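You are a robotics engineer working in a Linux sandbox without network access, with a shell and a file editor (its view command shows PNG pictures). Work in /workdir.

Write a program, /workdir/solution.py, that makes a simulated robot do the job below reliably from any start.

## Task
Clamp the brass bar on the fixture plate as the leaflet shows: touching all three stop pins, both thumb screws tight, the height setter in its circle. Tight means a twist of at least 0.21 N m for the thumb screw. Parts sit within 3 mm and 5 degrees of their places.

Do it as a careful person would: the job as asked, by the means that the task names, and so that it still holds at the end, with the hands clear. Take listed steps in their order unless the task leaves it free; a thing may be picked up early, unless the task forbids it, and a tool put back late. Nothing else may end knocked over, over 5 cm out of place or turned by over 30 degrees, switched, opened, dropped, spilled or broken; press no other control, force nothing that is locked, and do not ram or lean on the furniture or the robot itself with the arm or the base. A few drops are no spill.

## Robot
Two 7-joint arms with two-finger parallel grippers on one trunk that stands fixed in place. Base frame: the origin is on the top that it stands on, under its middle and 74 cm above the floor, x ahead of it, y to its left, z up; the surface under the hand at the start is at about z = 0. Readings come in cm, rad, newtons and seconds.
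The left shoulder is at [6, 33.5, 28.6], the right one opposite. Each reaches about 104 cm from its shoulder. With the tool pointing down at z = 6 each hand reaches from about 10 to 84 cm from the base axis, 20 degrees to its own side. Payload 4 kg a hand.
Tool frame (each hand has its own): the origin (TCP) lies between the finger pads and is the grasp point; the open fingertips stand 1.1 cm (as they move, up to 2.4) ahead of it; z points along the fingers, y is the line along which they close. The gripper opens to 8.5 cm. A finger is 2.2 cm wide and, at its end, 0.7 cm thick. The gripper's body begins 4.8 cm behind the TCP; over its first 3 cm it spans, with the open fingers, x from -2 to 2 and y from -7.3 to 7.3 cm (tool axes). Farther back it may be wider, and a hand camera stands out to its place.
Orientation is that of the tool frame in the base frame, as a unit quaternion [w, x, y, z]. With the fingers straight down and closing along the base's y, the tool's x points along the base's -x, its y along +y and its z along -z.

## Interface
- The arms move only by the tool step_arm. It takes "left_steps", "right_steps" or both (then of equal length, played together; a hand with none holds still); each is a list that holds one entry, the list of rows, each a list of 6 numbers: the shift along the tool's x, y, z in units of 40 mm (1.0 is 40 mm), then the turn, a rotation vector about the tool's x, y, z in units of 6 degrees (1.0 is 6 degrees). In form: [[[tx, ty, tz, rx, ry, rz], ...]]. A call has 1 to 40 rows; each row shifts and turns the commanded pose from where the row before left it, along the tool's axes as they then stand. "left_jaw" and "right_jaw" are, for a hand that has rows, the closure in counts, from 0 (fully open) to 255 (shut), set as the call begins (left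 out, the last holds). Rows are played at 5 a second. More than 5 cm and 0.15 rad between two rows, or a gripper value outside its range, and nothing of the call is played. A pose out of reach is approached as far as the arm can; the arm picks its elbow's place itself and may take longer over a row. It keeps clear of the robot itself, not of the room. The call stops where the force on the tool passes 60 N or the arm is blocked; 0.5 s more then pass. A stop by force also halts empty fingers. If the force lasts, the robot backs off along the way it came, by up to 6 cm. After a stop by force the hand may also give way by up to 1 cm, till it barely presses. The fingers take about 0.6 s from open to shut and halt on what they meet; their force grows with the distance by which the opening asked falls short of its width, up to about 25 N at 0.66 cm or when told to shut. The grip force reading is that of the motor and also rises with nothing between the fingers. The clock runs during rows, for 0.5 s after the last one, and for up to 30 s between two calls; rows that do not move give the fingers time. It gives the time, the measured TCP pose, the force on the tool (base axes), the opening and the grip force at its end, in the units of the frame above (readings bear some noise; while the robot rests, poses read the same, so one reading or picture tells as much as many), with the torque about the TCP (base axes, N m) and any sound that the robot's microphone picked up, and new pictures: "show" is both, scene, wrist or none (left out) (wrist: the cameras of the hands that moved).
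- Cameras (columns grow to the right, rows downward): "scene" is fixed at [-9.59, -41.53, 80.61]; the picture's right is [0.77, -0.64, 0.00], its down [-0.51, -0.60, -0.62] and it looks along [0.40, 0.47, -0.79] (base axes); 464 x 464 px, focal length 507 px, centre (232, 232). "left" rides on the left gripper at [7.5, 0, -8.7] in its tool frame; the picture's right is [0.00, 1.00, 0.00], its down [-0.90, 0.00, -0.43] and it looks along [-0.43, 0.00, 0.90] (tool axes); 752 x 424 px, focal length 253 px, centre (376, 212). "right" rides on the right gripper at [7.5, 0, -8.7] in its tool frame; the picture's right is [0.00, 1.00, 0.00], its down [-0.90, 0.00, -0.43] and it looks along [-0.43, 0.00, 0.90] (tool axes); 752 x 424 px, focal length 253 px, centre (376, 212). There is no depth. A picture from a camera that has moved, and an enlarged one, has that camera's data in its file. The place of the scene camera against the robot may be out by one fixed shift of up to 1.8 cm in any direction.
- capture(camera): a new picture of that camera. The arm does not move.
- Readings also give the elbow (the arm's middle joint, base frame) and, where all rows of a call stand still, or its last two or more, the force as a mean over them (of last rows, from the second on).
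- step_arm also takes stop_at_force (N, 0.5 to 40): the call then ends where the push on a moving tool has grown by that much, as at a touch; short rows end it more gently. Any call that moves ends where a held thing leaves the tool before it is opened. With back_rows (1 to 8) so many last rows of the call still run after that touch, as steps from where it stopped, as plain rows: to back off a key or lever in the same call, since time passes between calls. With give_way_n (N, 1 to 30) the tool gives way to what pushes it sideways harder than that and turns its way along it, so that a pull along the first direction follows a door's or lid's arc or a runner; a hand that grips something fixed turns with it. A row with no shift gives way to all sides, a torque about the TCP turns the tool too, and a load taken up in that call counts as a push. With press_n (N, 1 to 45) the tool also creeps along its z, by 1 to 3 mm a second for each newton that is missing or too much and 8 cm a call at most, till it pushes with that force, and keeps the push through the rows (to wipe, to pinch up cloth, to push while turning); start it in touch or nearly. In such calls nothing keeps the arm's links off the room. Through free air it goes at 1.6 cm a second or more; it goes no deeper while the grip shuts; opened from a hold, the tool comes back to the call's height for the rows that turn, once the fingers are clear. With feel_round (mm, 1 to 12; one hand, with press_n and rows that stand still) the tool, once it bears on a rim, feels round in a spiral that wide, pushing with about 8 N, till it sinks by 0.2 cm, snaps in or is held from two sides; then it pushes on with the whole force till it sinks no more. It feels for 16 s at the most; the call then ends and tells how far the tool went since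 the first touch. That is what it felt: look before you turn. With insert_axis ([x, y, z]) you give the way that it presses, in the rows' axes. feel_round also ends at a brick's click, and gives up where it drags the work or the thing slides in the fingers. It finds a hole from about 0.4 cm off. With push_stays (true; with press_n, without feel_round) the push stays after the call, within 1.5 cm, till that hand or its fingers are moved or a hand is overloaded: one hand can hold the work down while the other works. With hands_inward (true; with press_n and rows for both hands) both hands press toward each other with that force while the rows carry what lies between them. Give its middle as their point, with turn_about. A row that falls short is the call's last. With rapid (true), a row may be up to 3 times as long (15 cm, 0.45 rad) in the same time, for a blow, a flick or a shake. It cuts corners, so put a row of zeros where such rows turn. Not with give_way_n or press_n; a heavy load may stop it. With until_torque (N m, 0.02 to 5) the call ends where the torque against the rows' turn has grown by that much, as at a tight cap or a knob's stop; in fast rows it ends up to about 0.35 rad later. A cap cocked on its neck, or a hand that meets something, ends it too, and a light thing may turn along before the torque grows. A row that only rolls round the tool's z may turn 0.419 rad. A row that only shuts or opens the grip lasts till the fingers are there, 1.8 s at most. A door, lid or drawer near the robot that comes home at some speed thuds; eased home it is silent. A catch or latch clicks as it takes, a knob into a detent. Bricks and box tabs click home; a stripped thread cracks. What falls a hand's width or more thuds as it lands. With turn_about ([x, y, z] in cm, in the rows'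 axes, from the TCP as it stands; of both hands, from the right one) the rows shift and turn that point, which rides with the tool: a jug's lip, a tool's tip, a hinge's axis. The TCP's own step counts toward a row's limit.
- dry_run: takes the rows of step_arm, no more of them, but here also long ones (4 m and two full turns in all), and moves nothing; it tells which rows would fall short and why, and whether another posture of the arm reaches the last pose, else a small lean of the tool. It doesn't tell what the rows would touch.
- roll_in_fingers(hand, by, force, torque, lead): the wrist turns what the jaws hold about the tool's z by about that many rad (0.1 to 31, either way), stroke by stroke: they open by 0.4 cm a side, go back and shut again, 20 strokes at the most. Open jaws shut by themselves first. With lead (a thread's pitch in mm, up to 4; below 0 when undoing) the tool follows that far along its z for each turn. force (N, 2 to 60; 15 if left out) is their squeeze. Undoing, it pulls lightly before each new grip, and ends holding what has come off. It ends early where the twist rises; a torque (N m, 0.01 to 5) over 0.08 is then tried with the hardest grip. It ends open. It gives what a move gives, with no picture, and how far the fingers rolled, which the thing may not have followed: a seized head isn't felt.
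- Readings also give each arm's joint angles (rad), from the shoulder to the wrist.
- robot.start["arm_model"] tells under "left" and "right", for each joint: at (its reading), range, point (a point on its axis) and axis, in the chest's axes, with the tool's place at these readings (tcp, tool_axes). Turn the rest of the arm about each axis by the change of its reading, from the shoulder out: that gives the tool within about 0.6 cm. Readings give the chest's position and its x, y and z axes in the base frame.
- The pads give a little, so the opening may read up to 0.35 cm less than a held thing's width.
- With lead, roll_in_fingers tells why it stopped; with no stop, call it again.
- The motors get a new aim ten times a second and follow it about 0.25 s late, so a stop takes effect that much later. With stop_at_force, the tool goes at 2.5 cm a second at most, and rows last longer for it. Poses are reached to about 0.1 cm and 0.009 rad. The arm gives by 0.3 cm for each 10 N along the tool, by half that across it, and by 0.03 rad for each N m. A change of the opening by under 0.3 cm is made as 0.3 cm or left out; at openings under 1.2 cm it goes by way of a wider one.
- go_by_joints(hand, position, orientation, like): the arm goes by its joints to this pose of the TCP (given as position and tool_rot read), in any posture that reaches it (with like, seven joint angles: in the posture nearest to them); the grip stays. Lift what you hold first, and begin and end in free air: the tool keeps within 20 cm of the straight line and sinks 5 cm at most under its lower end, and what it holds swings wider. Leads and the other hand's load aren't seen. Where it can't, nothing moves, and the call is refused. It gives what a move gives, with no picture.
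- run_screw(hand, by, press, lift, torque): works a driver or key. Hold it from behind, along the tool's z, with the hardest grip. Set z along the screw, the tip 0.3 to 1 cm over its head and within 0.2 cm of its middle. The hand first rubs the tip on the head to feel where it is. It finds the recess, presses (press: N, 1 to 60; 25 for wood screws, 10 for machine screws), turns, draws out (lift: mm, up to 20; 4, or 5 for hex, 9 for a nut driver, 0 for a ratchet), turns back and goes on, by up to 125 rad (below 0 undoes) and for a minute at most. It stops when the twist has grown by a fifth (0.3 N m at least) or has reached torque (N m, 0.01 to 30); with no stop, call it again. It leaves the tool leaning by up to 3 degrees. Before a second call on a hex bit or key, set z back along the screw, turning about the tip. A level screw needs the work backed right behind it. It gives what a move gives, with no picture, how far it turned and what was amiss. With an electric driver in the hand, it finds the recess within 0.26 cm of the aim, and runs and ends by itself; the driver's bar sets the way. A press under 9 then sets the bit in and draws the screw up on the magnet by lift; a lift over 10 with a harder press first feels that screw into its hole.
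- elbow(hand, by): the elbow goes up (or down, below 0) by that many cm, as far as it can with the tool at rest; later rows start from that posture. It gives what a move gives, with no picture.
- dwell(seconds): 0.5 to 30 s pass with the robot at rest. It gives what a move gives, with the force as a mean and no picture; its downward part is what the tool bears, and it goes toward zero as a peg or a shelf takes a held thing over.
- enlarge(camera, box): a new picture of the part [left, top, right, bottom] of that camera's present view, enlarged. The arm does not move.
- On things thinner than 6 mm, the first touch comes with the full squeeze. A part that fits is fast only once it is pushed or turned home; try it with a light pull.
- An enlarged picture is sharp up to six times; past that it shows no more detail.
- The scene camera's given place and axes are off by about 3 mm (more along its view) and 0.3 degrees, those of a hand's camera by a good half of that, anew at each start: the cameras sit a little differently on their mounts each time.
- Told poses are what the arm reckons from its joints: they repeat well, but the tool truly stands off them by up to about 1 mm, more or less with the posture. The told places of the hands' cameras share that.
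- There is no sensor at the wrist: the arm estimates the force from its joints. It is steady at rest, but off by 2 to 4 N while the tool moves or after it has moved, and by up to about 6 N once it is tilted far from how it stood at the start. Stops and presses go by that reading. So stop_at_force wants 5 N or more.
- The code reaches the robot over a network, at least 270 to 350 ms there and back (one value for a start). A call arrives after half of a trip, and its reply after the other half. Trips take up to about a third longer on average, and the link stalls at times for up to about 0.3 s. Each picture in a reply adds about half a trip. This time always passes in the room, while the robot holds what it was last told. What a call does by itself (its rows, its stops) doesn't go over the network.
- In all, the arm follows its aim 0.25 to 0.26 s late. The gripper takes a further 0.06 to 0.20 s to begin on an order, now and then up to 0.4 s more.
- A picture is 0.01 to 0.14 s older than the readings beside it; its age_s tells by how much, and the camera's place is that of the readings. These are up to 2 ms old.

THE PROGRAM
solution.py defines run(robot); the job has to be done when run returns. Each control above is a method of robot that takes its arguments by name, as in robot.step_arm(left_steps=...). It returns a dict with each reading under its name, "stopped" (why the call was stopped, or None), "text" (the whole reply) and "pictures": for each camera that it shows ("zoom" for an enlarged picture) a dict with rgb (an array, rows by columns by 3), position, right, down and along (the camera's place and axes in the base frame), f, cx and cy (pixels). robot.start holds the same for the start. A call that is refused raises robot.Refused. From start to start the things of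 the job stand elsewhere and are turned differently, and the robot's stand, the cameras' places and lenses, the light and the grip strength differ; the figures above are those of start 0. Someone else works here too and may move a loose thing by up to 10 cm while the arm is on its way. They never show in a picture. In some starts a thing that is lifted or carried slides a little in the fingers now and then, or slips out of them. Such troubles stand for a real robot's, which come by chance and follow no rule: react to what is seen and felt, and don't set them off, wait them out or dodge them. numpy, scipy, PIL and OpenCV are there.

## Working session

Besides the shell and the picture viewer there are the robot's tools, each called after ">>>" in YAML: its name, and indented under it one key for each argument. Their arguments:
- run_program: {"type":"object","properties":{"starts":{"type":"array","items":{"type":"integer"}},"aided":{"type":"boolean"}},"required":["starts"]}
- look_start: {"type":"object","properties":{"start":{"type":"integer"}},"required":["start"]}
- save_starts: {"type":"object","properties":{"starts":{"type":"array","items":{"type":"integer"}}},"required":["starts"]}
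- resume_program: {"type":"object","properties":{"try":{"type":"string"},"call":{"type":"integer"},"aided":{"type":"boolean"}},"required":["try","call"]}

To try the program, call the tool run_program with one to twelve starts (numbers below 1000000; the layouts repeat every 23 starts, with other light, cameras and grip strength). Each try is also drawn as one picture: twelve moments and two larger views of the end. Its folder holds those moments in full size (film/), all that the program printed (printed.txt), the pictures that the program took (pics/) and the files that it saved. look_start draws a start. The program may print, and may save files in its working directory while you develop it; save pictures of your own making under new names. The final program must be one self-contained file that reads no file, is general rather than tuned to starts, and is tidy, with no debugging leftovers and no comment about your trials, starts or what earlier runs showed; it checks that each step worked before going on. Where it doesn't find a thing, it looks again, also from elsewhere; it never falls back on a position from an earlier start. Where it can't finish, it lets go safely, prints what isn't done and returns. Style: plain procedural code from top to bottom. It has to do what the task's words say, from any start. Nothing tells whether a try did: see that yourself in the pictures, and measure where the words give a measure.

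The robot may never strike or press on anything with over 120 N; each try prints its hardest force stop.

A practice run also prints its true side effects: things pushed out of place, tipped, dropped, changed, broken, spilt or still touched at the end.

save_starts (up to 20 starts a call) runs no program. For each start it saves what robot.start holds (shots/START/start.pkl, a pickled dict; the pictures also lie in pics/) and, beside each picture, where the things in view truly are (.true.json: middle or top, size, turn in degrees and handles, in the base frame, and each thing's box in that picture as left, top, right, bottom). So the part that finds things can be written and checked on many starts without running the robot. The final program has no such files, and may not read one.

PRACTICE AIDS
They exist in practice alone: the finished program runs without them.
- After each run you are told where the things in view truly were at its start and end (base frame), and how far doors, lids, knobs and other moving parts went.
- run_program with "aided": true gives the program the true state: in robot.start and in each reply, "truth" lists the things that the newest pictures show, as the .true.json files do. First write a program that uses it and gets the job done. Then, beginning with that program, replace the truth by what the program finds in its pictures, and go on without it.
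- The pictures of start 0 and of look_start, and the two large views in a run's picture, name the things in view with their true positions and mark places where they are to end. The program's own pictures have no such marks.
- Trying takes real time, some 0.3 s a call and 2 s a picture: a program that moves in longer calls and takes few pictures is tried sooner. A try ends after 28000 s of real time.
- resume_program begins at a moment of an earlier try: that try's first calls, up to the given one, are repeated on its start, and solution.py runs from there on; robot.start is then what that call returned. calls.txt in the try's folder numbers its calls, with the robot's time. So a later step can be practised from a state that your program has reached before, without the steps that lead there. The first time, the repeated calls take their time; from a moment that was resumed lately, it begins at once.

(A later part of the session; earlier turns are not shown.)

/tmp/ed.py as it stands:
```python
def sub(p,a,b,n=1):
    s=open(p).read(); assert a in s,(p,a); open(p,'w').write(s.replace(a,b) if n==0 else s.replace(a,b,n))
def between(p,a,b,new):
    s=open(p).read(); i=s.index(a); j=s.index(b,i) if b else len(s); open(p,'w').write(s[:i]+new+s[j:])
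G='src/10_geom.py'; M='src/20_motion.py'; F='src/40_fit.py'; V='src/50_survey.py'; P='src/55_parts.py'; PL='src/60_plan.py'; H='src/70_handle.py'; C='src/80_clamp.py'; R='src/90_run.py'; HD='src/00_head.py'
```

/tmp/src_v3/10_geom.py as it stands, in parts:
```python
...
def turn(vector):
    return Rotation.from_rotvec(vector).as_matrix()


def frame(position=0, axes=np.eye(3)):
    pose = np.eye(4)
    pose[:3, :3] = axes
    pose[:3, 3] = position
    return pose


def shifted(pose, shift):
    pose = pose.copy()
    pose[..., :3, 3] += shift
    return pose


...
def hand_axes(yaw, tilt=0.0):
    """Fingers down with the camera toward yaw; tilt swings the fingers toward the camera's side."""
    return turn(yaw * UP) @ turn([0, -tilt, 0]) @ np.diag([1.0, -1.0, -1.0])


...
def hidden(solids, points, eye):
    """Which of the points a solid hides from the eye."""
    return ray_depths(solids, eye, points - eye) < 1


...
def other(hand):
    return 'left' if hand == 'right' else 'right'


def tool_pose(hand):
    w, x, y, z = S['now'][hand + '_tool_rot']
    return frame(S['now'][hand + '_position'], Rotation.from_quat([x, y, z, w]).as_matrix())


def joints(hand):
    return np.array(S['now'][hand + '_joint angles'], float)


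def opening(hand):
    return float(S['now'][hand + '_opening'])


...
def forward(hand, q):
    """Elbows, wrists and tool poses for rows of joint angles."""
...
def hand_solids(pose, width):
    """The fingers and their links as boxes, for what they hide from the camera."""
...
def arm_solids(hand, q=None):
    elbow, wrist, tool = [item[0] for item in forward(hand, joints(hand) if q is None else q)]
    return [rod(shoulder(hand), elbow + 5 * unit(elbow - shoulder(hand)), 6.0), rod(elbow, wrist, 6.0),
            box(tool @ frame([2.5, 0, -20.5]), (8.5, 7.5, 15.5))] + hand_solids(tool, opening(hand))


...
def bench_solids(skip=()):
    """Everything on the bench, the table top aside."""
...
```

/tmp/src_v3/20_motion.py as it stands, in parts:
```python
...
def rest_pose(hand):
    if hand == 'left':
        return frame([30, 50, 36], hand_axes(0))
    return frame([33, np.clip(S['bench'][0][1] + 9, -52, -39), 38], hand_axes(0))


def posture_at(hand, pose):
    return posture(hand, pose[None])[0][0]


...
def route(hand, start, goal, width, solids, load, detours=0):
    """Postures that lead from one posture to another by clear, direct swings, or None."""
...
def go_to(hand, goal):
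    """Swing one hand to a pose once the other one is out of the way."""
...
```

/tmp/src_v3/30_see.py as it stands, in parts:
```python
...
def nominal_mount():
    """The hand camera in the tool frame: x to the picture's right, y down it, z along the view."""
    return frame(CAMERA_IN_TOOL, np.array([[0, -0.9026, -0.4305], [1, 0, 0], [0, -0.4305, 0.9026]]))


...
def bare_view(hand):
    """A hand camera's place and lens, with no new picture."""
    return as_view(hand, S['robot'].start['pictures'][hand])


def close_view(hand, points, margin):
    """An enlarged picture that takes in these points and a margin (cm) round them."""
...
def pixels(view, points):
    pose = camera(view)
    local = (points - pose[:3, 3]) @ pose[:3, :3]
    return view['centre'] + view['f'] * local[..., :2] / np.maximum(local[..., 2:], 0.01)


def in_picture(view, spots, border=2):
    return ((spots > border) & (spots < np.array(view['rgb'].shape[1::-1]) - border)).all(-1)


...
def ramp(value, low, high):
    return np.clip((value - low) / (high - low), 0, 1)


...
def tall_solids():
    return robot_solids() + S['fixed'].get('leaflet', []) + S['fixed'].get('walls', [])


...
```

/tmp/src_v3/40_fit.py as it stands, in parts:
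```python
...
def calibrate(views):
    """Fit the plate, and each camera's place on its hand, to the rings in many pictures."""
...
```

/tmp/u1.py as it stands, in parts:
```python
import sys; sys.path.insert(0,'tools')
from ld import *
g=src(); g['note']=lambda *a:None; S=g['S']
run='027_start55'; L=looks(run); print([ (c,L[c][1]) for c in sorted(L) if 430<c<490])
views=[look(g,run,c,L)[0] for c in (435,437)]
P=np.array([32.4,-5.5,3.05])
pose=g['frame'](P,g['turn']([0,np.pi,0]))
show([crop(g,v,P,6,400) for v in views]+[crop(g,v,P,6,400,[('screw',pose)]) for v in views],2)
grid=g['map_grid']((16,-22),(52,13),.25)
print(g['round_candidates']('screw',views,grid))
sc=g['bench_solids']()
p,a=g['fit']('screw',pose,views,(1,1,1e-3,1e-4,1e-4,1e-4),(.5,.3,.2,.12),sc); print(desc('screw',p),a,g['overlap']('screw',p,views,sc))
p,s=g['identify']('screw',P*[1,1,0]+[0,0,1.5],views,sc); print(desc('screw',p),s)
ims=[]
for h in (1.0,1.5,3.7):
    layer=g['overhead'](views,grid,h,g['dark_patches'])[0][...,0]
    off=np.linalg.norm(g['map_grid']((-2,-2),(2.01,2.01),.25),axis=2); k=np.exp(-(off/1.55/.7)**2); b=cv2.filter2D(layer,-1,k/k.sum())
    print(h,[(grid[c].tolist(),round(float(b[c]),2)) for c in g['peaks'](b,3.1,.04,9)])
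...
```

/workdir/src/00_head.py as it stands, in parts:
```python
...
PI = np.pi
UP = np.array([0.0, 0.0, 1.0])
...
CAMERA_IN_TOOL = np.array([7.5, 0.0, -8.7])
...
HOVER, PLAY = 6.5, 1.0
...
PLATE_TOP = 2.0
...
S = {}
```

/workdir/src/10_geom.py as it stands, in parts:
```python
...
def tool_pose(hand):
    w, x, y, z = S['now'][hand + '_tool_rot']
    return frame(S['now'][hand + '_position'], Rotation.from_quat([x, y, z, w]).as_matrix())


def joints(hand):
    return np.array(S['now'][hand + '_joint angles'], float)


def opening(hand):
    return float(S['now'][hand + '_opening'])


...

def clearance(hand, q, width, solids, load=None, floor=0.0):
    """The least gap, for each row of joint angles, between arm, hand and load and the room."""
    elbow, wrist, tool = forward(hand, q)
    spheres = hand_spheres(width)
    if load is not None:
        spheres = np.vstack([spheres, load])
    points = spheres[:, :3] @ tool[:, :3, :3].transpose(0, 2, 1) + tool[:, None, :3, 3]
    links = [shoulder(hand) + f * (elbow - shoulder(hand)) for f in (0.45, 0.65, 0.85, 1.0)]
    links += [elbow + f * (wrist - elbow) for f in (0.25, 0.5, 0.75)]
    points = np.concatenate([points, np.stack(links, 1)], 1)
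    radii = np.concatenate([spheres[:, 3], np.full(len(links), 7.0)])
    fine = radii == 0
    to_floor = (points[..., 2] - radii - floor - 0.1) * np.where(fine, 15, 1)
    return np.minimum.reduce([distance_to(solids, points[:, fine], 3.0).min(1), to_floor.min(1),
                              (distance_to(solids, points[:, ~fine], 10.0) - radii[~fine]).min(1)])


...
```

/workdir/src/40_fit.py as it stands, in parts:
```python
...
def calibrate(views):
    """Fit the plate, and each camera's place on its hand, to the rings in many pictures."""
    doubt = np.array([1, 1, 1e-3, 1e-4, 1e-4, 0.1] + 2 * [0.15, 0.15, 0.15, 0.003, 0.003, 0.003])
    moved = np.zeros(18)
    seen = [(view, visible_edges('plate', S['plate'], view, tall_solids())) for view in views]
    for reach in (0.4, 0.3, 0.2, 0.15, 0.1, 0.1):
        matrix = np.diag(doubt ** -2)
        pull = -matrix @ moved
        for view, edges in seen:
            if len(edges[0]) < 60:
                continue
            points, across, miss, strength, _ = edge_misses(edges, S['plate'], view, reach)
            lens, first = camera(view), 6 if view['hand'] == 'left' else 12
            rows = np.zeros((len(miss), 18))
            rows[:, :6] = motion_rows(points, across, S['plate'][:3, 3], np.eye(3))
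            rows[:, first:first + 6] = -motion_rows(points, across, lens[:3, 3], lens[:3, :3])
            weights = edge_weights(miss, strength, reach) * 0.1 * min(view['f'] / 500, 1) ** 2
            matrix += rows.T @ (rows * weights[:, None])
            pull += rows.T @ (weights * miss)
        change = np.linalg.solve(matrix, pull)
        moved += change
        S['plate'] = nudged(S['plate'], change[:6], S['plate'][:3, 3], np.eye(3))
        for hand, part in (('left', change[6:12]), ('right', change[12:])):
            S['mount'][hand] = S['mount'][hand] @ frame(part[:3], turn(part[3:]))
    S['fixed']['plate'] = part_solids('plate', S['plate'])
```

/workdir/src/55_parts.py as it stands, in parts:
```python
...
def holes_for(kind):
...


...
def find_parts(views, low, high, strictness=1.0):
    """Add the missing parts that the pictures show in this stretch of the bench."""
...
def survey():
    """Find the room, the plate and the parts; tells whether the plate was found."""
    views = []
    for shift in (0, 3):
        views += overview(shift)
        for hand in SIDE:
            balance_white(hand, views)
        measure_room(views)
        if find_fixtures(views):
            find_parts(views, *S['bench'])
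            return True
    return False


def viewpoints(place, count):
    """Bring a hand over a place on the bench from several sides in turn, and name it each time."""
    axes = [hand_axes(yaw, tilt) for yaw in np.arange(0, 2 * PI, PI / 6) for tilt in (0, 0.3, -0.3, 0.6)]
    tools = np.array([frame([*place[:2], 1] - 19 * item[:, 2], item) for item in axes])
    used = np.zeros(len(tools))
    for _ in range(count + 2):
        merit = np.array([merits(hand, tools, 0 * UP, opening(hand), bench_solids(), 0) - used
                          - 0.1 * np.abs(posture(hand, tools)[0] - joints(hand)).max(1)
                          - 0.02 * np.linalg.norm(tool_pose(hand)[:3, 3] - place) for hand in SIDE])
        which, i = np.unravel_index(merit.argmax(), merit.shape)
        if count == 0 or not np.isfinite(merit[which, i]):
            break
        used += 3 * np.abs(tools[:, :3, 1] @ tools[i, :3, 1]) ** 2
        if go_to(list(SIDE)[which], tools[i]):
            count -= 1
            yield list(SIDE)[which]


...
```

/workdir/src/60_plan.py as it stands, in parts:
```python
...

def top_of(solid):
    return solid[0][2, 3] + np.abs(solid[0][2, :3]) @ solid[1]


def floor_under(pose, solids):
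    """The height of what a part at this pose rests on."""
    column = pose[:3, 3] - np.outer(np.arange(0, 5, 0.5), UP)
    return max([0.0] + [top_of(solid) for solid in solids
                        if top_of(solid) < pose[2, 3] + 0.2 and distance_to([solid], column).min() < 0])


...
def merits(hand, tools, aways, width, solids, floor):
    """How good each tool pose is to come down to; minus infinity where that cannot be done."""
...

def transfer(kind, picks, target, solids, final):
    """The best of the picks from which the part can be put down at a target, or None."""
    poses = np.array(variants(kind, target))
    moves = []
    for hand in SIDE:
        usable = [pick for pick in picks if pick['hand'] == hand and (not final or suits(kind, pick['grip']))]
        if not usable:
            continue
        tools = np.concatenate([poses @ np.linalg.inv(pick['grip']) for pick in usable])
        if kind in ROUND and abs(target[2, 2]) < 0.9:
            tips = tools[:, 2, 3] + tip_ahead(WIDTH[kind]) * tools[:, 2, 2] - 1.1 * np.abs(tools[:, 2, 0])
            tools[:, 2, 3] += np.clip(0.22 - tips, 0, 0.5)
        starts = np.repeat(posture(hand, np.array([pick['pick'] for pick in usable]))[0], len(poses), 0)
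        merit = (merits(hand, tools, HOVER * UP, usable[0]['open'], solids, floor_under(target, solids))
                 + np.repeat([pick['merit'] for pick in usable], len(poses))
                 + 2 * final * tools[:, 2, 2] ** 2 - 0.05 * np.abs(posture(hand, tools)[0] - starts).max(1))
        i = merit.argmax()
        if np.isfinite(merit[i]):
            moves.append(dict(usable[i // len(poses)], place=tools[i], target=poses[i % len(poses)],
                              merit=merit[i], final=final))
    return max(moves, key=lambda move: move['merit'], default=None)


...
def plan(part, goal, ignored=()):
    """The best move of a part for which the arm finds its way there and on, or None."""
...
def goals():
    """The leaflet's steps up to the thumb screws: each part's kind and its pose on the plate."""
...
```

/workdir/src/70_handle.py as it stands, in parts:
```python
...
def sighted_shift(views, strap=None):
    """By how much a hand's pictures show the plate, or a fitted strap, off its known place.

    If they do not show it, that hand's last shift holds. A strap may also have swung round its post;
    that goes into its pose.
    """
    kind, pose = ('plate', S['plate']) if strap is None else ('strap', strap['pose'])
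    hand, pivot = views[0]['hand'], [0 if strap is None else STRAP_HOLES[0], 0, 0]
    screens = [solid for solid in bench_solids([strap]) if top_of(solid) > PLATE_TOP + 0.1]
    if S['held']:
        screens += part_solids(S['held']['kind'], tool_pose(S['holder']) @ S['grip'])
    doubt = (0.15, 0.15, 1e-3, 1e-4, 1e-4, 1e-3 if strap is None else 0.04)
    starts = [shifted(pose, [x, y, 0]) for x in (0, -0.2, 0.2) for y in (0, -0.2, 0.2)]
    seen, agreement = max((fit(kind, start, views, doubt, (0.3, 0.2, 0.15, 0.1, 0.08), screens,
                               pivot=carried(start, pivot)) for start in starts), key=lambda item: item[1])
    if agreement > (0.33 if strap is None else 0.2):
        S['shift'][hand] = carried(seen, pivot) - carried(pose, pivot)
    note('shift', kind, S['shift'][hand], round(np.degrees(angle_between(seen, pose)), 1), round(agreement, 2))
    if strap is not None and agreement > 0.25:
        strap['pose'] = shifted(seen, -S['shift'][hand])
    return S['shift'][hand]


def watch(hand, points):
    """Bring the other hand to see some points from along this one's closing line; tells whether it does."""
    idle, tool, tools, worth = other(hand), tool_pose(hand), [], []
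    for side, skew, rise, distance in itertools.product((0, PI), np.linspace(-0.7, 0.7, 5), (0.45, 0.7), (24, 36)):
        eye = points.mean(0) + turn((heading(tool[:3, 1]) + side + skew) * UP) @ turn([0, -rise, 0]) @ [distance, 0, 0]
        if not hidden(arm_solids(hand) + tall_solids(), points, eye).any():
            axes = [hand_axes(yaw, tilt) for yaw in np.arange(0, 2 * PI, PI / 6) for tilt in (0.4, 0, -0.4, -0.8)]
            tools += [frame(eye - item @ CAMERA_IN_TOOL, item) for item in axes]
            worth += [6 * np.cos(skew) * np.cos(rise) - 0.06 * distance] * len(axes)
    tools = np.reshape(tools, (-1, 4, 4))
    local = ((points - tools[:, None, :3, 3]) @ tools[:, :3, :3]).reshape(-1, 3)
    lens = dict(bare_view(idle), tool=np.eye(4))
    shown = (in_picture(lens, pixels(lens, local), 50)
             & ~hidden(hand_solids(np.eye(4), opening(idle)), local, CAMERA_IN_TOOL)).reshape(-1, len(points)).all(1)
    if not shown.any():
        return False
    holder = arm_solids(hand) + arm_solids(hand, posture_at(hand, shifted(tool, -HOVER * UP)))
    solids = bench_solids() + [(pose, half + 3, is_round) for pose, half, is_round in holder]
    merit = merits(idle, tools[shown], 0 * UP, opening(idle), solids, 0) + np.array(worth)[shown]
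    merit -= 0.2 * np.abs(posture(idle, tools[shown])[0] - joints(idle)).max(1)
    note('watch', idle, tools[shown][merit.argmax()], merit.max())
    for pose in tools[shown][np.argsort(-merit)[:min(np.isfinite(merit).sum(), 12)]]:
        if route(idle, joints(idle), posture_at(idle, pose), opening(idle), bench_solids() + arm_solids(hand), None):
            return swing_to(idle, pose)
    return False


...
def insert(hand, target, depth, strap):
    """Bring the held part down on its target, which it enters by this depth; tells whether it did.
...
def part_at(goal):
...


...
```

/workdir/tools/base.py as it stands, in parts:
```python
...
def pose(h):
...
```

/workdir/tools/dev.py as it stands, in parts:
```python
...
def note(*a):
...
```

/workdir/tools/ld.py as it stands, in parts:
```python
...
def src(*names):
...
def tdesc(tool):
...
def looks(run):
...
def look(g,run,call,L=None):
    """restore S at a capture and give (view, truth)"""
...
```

```bash
cd /workdir; cat > /tmp/e3.py <<'E'
exec(open('/tmp/ed.py').read())
sub(G,'''def clearance(''','''def top_of(solid):
    return solid[0][2, 3] + np.abs(solid[0][2, :3]) @ solid[1]


def above_plate(skip=()):
    return [solid for solid in bench_solids(skip) if top_of(solid) > PLATE_TOP + 0.1]


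def clearance(''')
between(PL,'def top_of','def floor_under','')
sub(H,"screens = [solid for solid in bench_solids([strap]) if top_of(solid) > PLATE_TOP + 0.1]","screens = above_plate([strap])")
sub(F,"view, tall_solids())) for view in views]","view, above_plate())) for view in views]")
sub(P,"""            find_parts(views, *S['bench'])
            return True""","""            find_parts(views, *S['bench'])
            calibrate(views + [close_view(hand, holes_for('screw'), 2.0)
                               for side in SIDE for hand in viewpoints(S['plate'][:3, 3], 3, [side], 12)])
            note('calibrated', S['plate'], [np.linalg.inv(nominal_mount())[:3] @ S['mount'][hand][:, 3] for hand in SIDE])
            return True""")
sub(P,"def viewpoints(place, count):","def viewpoints(place, count, hands=('left', 'right'), distance=19):")
sub(P,"- 19 * item","- distance * item")
sub(P,"- place) for hand in SIDE])","- place) for hand in hands])")
sub(P,"""        if go_to(list(SIDE)[which], tools[i]):
            count -= 1
            yield list(SIDE)[which]""","""        if go_to(hands[which], tools[i]):
            count -= 1
            yield hands[which]""")
E
python3 /tmp/e3.py
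cat > /tmp/w1.py <<'E'
import sys; sys.path.insert(0,'tools')
from ld import *
import re,time
g=src(); g['note']=lambda *a:None; globals().update(g)
oroute=g['route']
for run in sys.argv[1:]:
    L=looks(run); cs=sorted(L); lines=open(f'runs/{run}/log.txt').read().split('\n'); prev=-9
    for i,line in enumerate(lines):
        if 'aim screw 1' not in line: continue
        c=int(line.split()[0])
        if c-prev<8: prev=c; continue
        prev=c
        v,t=look(g,run,c,L); hand=S['holder']; idle=other(hand)
        class Rb: start={'pictures':{h:dict(rgb=np.zeros((424,752,3),np.uint8),f=252.9,cx=376,cy=212) for h in SIDE}}
        S['robot']=Rb; tried=[]
        def r(h,a,b,*k):
            out=oroute(h,a,b,*k)
            if len(k)==3:
                solids=k[1]; tried.append((tdesc(forward(h,b)[2][0]),bool(out),np.round(clearance(h,np.array([a,b]),k[0],solids),1).tolist()))
            return out
        g['route']=r; g['swing_to']=lambda *a:True
        goal=min([x for k,x in goals() if k=='screw'],key=lambda x:np.linalg.norm((x-tool_pose(hand)@S['grip'])[:3,3]))
        t0=time.time(); ok=watch(hand,goal[:3,3]+np.outer((.5,2,4,6),UP))
        print(run[-2:],c,hand,tdesc(tool_pose(hand)),'idle',tdesc(tool_pose(idle)),ok,'%.1fs'%(time.time()-t0),len(tried),tried[:3])
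E
python3 /tmp/w1.py 027_start{48,49,51,53,54,56,58}
```

```text
48 330 right (31,8) y105 t-50 idle (30,50) y-0 t-0 False 0.2s 1 [('(10,9) y180 t-46', False, [3.0, 1.0])]
49 318 right (31,3) y90 t-40 idle (30,50) y0 t0 False 0.8s 4 [('(9,17) y-150 t-23', False, [3.0, 3.0]), ('(12,12) y-180 t-46', False, [3.0, 3.0]), ('(10,18) y-150 t-46', False, [3.0, 1.5])]
51 351 left (31,-0) y-90 t-50 idle (33,-44) y0 t0 False 0.3s 1 [('(12,-10) y180 t-46', False, [1.7, 0.7])]
53 385 right (31,-2) y90 t-30 idle (30,50) y-0 t-0 False 0.8s 2 [('(10,4) y90 t-23', False, [3.0, 3.0]), ('(16,4) y120 t-46', False, [3.0, 3.0])]
54 411 right (31,-2) y90 t-40 idle (30,50) y0 t0 False 0.1s 0 []
56 391 right (31,3) y90 t-40 idle (30,50) y-0 t-0 False 1.0s 4 [('(9,18) y-150 t-23', False, [3.0, 3.0]), ('(10,18) y-150 t-46', False, [3.0, 1.8]), ('(12,13) y-180 t-46', False, [3.0, 3.0])]
58 309 right (31,3) y90 t-40 idle (30,50) y0 t0 False 1.1s 4 [('(10,18) y-150 t-23', False, [3.0, 3.0]), ('(12,12) y180 t-46', False, [3.0, 3.0]), ('(11,18) y-150 t-46', False, [3.0, 1.6])]
```

```bash
cd /workdir; cat > /tmp/e4.py <<'E'
exec(open('/tmp/ed.py').read())
sub(H,"np.linspace(-0.7, 0.7, 5), (0.45, 0.7)","np.linspace(-1, 1, 7), (0.45, 0.7)")
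sub(H,"np.isfinite(merit).sum(), 12)","np.isfinite(merit).sum(), 20)")
E
python3 /tmp/e4.py; sed -i 's/len(tried),tried\[:3\]/len(tried),tried[-1:]/' /tmp/w1.py; python3 /tmp/w1.py 027_start{48,49,51,53,54,56,58}
```

```text
48 330 right (31,8) y105 t-50 idle (30,50) y-0 t-0 False 0.2s 1 [('(13,19) y-180 t-46', False, [3.0, 1.2])]
49 318 right (31,3) y90 t-40 idle (30,50) y0 t0 False 0.9s 4 [('(10,6) y150 t-46', False, [3.0, 0.7])]
51 351 left (31,-0) y-90 t-50 idle (33,-44) y0 t0 False 0.1s 0 []
53 385 right (31,-2) y90 t-30 idle (30,50) y-0 t-0 False 1.0s 3 [('(15,4) y120 t-46', False, [3.0, 3.0])]
54 411 right (31,-2) y90 t-40 idle (30,50) y0 t0 False 0.6s 2 [('(17,17) y180 t-46', False, [3.0, 3.0])]
56 391 right (31,3) y90 t-40 idle (30,50) y-0 t-0 False 0.9s 4 [('(10,6) y150 t-46', False, [3.0, 1.1])]
58 309 right (31,3) y90 t-40 idle (30,50) y0 t0 False 1.0s 4 [('(10,6) y150 t-46', False, [3.0, 1.2])]
```

```bash
cd /workdir; cat > /tmp/w2.py <<'E'
import sys; sys.path.insert(0,'tools')
from ld import *
g=src(); g['note']=lambda *a:None; globals().update(g)
run,c=sys.argv[1],int(sys.argv[2])
v,t=look(g,run,c); hand=S['holder']; idle=other(hand)
class Rb: start={'pictures':{h:dict(rgb=np.zeros((424,752,3),np.uint8),f=252.9,cx=376,cy=212) for h in SIDE}}
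S['robot']=Rb
goal=min([x for k,x in goals() if k=='screw'],key=lambda x:np.linalg.norm((x-tool_pose(hand)@S['grip'])[:3,3]))
points=goal[:3,3]+np.outer((.5,2,4,6),UP); tool=tool_pose(hand)
print('leaflet',S['fixed']['leaflet'][1][0][:3,3].round(),'tool',tool[:3,3].round(),tool[:3,2].round(2), 'wall',S['fixed']['walls'][0][0][0,3]-50)
holder = arm_solids(hand) + arm_solids(hand, posture_at(hand, shifted(tool, -HOVER * UP)))
solids = bench_solids() + [(pose, half + 3, is_round) for pose, half, is_round in holder]
lens = dict(bare_view(idle), tool=np.eye(4))
for az in range(0,360,20):
  out=[]
  for rise,distance in itertools.product((0.45,0.7),(17,24,36)):
    eye = points.mean(0) + turn(np.radians(az) * UP) @ turn([0, -rise, 0]) @ [distance, 0, 0]
    if hidden(arm_solids(hand) + tall_solids(), points, eye).any(): out.append('hid'); continue
    axes = [hand_axes(yaw, tilt) for yaw in np.arange(0, 2 * PI, PI / 6) for tilt in (0.8,0.4, 0, -0.4, -0.8)]
    tools=np.array([frame(eye - item @ CAMERA_IN_TOOL, item) for item in axes])
    local = ((points - tools[:, None, :3, 3]) @ tools[:, :3, :3]).reshape(-1, 3)
    shown = (in_picture(lens, pixels(lens, local), 50)& ~hidden(hand_solids(np.eye(4), opening(idle)), local, CAMERA_IN_TOOL)).reshape(-1, len(points)).all(1)
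    m=merits(idle, tools[shown], 0 * UP, opening(idle), solids, 0); ok=tools[shown][np.isfinite(m)]
    r=sum(bool(route(idle, joints(idle), posture_at(idle, p), opening(idle), bench_solids() + arm_solids(hand), None)) for p in ok)
    out.append('%d/%d/%d'%(shown.sum(),len(ok),r))
  print(az,out)
E
python3 /tmp/w2.py 027_start49 318;  python3 /tmp/w2.py 027_start51 351
```

```text
leaflet [59. 12.  0.] tool [31.  3. 15.] [ 0.   -0.64 -0.77] wall 73.5
0 ['4/0/0', '4/0/0', 'hid', 'hid', 'hid', 'hid']
20 ['5/0/0', '6/0/0', 'hid', '8/0/0', 'hid', 'hid']
40 ['5/0/0', '6/0/0', '6/0/0', '8/0/0', 'hid', 'hid']
60 ['hid', 'hid', 'hid', 'hid', 'hid', 'hid']
80 ['hid', 'hid', 'hid', 'hid', 'hid', 'hid']
100 ['hid', 'hid', 'hid', 'hid', 'hid', 'hid']
120 ['hid', 'hid', 'hid', 'hid', 'hid', 'hid']
140 ['5/0/0', '6/0/0', '6/0/0', '8/0/0', 'hid', 'hid']
160 ['5/0/0', '6/0/0', '6/4/0', '8/0/0', '10/0/0', 'hid']
180 ['4/0/0', '4/0/0', 'hid', '12/0/0', 'hid', 'hid']
200 ['5/0/0', '6/0/0', '6/0/0', '8/0/0', '10/0/0', '15/0/0']
220 ['5/0/0', '6/0/0', '6/0/0', '8/0/0', '10/0/0', '15/0/0']
240 ['4/0/0', '4/0/0', '4/0/0', '12/0/0', '14/0/0', '15/0/0']
260 ['5/0/0', '6/0/0', '6/0/0', '8/0/0', '10/0/0', '15/0/0']
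280 ['5/0/0', '6/0/0', '6/0/0', '8/0/0', '10/0/0', '15/0/0']
300 ['4/0/0', '4/0/0', '4/0/0', '12/0/0', '14/0/0', '15/0/0']
320 ['5/0/0', '6/0/0', '6/0/0', '8/0/0', '10/0/0', '15/0/0']
340 ['5/0/0', '6/0/0', '6/0/0', '8/0/0', '10/0/0', '15/0/0']
leaflet [59. 12.  0.] tool [31. -0. 15.] [ 0.01  0.76 -0.64] wall 74.25
0 ['4/0/0', '4/0/0', 'hid', 'hid', 'hid', 'hid']
20 ['5/0/0', '6/0/0', 'hid', '8/0/0', '10/0/0', '15/0/0']
40 ['5/0/0', '6/0/0', '6/0/0', '8/0/0', '10/0/0', '15/0/0']
60 ['4/0/0', '4/0/0', '4/0/0', '12/0/0', '14/0/0', '15/0/0']
80 ['5/0/0', '6/0/0', '6/0/0', '8/0/0', '10/0/0', '15/0/0']
100 ['5/0/0', '6/0/0', '6/0/0', '8/0/0', '10/0/0', '15/0/0']
120 ['4/0/0', '4/0/0', '4/0/0', '12/0/0', '14/0/0', '15/0/0']
140 ['5/0/0', '6/0/0', '6/0/0', '8/0/0', '10/0/0', 'hid']
160 ['5/0/0', '6/0/0', '6/0/0', '8/0/0', '10/0/0', '15/0/0']
180 ['4/0/0', '4/0/0', 'hid', 'hid', 'hid', 'hid']
200 ['5/0/0', '6/0/0', '6/1/0', '8/0/0', 'hid', 'hid']
220 ['5/0/0', '6/0/0', '6/0/0', 'hid', 'hid', 'hid']
240 ['hid', 'hid', 'hid', 'hid', 'hid', 'hid']
260 ['hid', 'hid', 'hid', 'hid', 'hid', 'hid']
280 ['hid', 'hid', 'hid', 'hid', 'hid', 'hid']
300 ['hid', 'hid', 'hid', 'hid', 'hid', 'hid']
320 ['5/0/0', '6/0/0', '6/0/0', 'hid', 'hid', 'hid']
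340 ['5/0/0', '6/0/0', 'hid', '8/0/0', 'hid', 'hid']
```

```bash
cd /workdir; cat > /tmp/e5.py <<'E'
exec(open('/tmp/ed.py').read())
sub(H,"np.linspace(-1, 1, 7), (0.45, 0.7)","np.linspace(-0.7, 0.7, 5), (0.45, 0.7)")
sub(H,"np.isfinite(merit).sum(), 20)","np.isfinite(merit).sum(), 12)")
sub(PL,'''def transfer(kind, picks, target, solids, final):
    """The best of the picks from which the part can be put down at a target, or None."""''','''def transfer(kind, picks, target, solids, final):
    """The best of the picks from which the part can be put down at a target, or None.

    A hand that fits a screw should not lean toward the other one, which has to watch from there.
    """''')
sub(PL,"""        i = merit.argmax()
        if np.isfinite(merit[i]):
            moves""","""        merit -= LEAN * (final and kind == 'screw') * ramp(SIDE[hand] * tools[:, 1, 2], 0.1, 0.7)
        i = merit.argmax()
        if np.isfinite(merit[i]):
            moves""")
E
python3 /tmp/e5.py
cat > /tmp/w3.py <<'E'
import sys; sys.path.insert(0,'tools')
from ld import *
import re,time
g=src(); g['note']=lambda *a:None; globals().update(g)
class Rb: start={'pictures':{h:dict(rgb=np.zeros((424,752,3),np.uint8),f=252.9,cx=376,cy=212) for h in SIDE}}
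def put(h,pose):
    q=posture_at(h,pose); x,y,z,w=Rotation.from_matrix(pose[:3,:3]).as_quat()
    S['now'].update({h+'_position':pose[:3,3],h+'_tool_rot':[w,x,y,z],h+'_joint angles':q})
g['swing_to']=lambda *a:True
for run in sys.argv[1:]:
    L=looks(run); cs=sorted(L); lines=open(f'runs/{run}/log.txt').read().split('\n')
    for i,line in enumerate(lines):
        if not re.search('move screw.* True (False|True)',line): continue
        c=max(x for x in cs if x<=int(line.split()[0])); out=[]
        for lean in (0,2,4):
            look(g,run,c,L); S['robot']=Rb; g['LEAN']=lean
            pk=np.array([float(x) for x in re.findall(r'\((-?[\d.]+),(-?[\d.]+),(-?[\d.]+)',line)[0]])
            part=min([p for p in S['parts'] if p['kind']=='screw' and p['home'] is None],key=lambda p:np.linalg.norm(p['pose'][:3,3]-pk))
            goal=next(x for k,x in goals() if k=='screw' and not part_at(x))
            m=plan(part,goal)
            if not m or not m['final']: out.append('-'); continue
            h=m['hand']; put(h,shifted(m['place'],HOVER*UP)); put(other(h),rest_pose(other(h))); S['now'][h+'_opening']=3.1
            out.append('%s %s %.1f %s'%(h[0],tdesc(m['place']),m['merit'],watch(h,goal[:3,3]+np.outer((.5,2,4,6),UP))))
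        print(run[-2:],c,' | '.join(out),flush=True)
E
python3 /tmp/w3.py 027_start{48,49,50,51,53,54,55,56,57,58,59,61}
```

```text
48 295 r (30,-7) y120 t-50 8.4 True | r (31,-10) y-75 t-50 8.3 True | r (31,-10) y-75 t-50 8.3 True
48 322 r (31,8) y105 t-50 8.1 False | r (32,5) y-60 t-50 7.9 True | r (32,5) y-60 t-50 7.9 True
49 311 r (31,2) y90 t-40 8.8 False | r (31,0) y-75 t-40 8.6 True | r (31,0) y-75 t-40 8.6 True
49 367 l (31,18) y75 t-50 7.4 True | l (31,18) y75 t-50 7.4 True | l (31,18) y75 t-50 7.4 True
50 288 l (31,-8) y90 t-30 9.8 True | l (31,-8) y90 t-30 9.8 True | l (31,-8) y90 t-30 9.8 True
50 340 l (31,6) y-75 t-36 9.6 True | l (31,8) y75 t-36 9.5 True | l (31,8) y75 t-36 9.5 True
51 343 l (31,0) y-90 t-50 8.7 False | l (32,2) y60 t-50 8.3 True | l (32,2) y60 t-50 8.3 True
51 385 l (31,18) y75 t-50 8.6 True | l (31,18) y75 t-50 8.6 True | l (31,18) y75 t-50 8.6 True
53 323 l (31,-17) y75 t-40 9.1 True | l (31,-17) y75 t-40 9.1 True | l (31,-17) y75 t-40 9.1 True
53 378 r (31,-2) y90 t-30 9.8 False | r (31,-4) y-75 t-30 9.7 True | r (31,-4) y-75 t-30 9.7 True
54 349 r (31,-20) y-75 t-50 8.7 True | r (31,-20) y-75 t-50 8.7 True | r (31,-20) y-75 t-50 8.7 True
54 404 r (31,-2) y90 t-40 8.8 False | r (32,-5) y-60 t-40 8.4 True | r (32,-5) y-60 t-40 8.4 True
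55 384 r (21,-18) y90 t-30 9.5 True | r (22,-19) y-15 t-30 9.1 True | r (22,-19) y-15 t-30 9.1 True
55 428 l (22,-2) y60 t-50 8.4 True | l (22,-2) y60 t-50 8.4 True | l (22,-2) y60 t-50 8.4 True
56 384 r (31,3) y90 t-40 8.8 False | r (31,0) y-75 t-40 8.6 True | r (31,0) y-75 t-40 8.6 True
56 434 r (32,16) y-60 t-40 8.3 True | r (32,16) y-60 t-40 8.3 True | r (32,16) y-60 t-40 8.3 True
57 328 l (27,-8) y60 t-50 8.1 True | l (27,-8) y60 t-50 8.1 True | l (27,-8) y60 t-50 8.1 True
57 356 l (27,8) y60 t-50 7.5 True | l (27,8) y60 t-50 7.5 True | l (27,8) y60 t-50 7.5 True
58 302 r (31,3) y90 t-40 8.7 False | r (31,0) y-75 t-40 8.7 True | r (31,0) y-75 t-40 8.7 True
58 358 l (31,18) y75 t-50 7.5 True | l (31,18) y75 t-50 7.5 True | l (31,18) y75 t-50 7.5 True
59 404 l (27,-13) y60 t-50 8.4 True | l (27,-13) y60 t-50 8.4 True | l (27,-13) y60 t-50 8.4 True
59 458 l (26,1) y-75 t-30 9.8 False | l (26,2) y75 t-30 9.6 True | l (26,2) y75 t-30 9.6 True
61 282 l (32,-17) y60 t-50 8.0 True | l (32,-17) y60 t-50 8.0 True | l (32,-17) y60 t-50 8.0 True
61 335 l (31,-2) y75 t-40 8.6 True | l (31,-2) y75 t-40 8.6 True | l (31,-2) y75 t-40 8.6 True
```

```bash
cd /workdir; sed -i 's/merit -= LEAN \* /merit -= 3 * /' src/60_plan.py
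./build.sh dev; python3 /tmp/u1.py | head -3 | cut -c1-600; cat tools/sims.sh
```

```text
2048 solution.py
[(435, 'left'), (437, 'left'), (440, 'left'), (442, 'left'), (445, 'left'), (447, 'left'), (450, 'left'), (452, 'left'), (455, 'left'), (457, 'left'), (460, 'left'), (462, 'left'), (464, 'left'), (466, 'left'), (468, 'left'), (470, 'left'), (472, 'left'), (476, 'right'), (478, 'right'), (480, 'right'), (482, 'right'), (484, 'right'), (486, 'right'), (488, 'right')]
[(array([33.25, -5.25,  1.5 ]), 0.0), (array([ 28.75, -16.25,   1.5 ]), 0.0), (array([ 28.75, -13.  ,   1.5 ]), 0.0), (array([ 28.75, -22.  ,   1.5 ]), 0.0), (array([ 18.25, -20.  ,   3.7 ]), 0.0), (array([17.25, -5.  ,  3.7 ]), 0.0), (array([17.25, -0.75,  3.7 ]), 0.0), (array([ 17.25, -16.75,   3.7 ]), 0.0), (array([ 21.05559409, -18.67134897,   7.37548469]), 0.0), (array([21.04516606, -3.47135255,  7.37542242]), 0.0)]
screw(32.4,-5.4,3.0) t180 y-18 0.5195766808570464 0.524447365476899
#!/bin/bash
# sims.sh SEED1 SEED2 : prints only the notable ones
cd /workdir; export OMP_NUM_THREADS=1 OPENBLAS_NUM_THREADS=1
timeout 570 python3 tools/sim.py $1 $(seq 0 22) > /tmp/s0.txt 2>&1 & timeout 570 python3 tools/sim.py $2 $(seq 0 22) > /tmp/s1.txt 2>&1; wait
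cat /tmp/s0.txt /tmp/s1.txt | wc -l; cat /tmp/s0.txt /tmp/s1.txt | grep -E 'FAIL|[?ASKB]|!!!|\]!*C?\[..\]!*C?\[..\]!*C?\[|Error|line' | cut -c1-330
```

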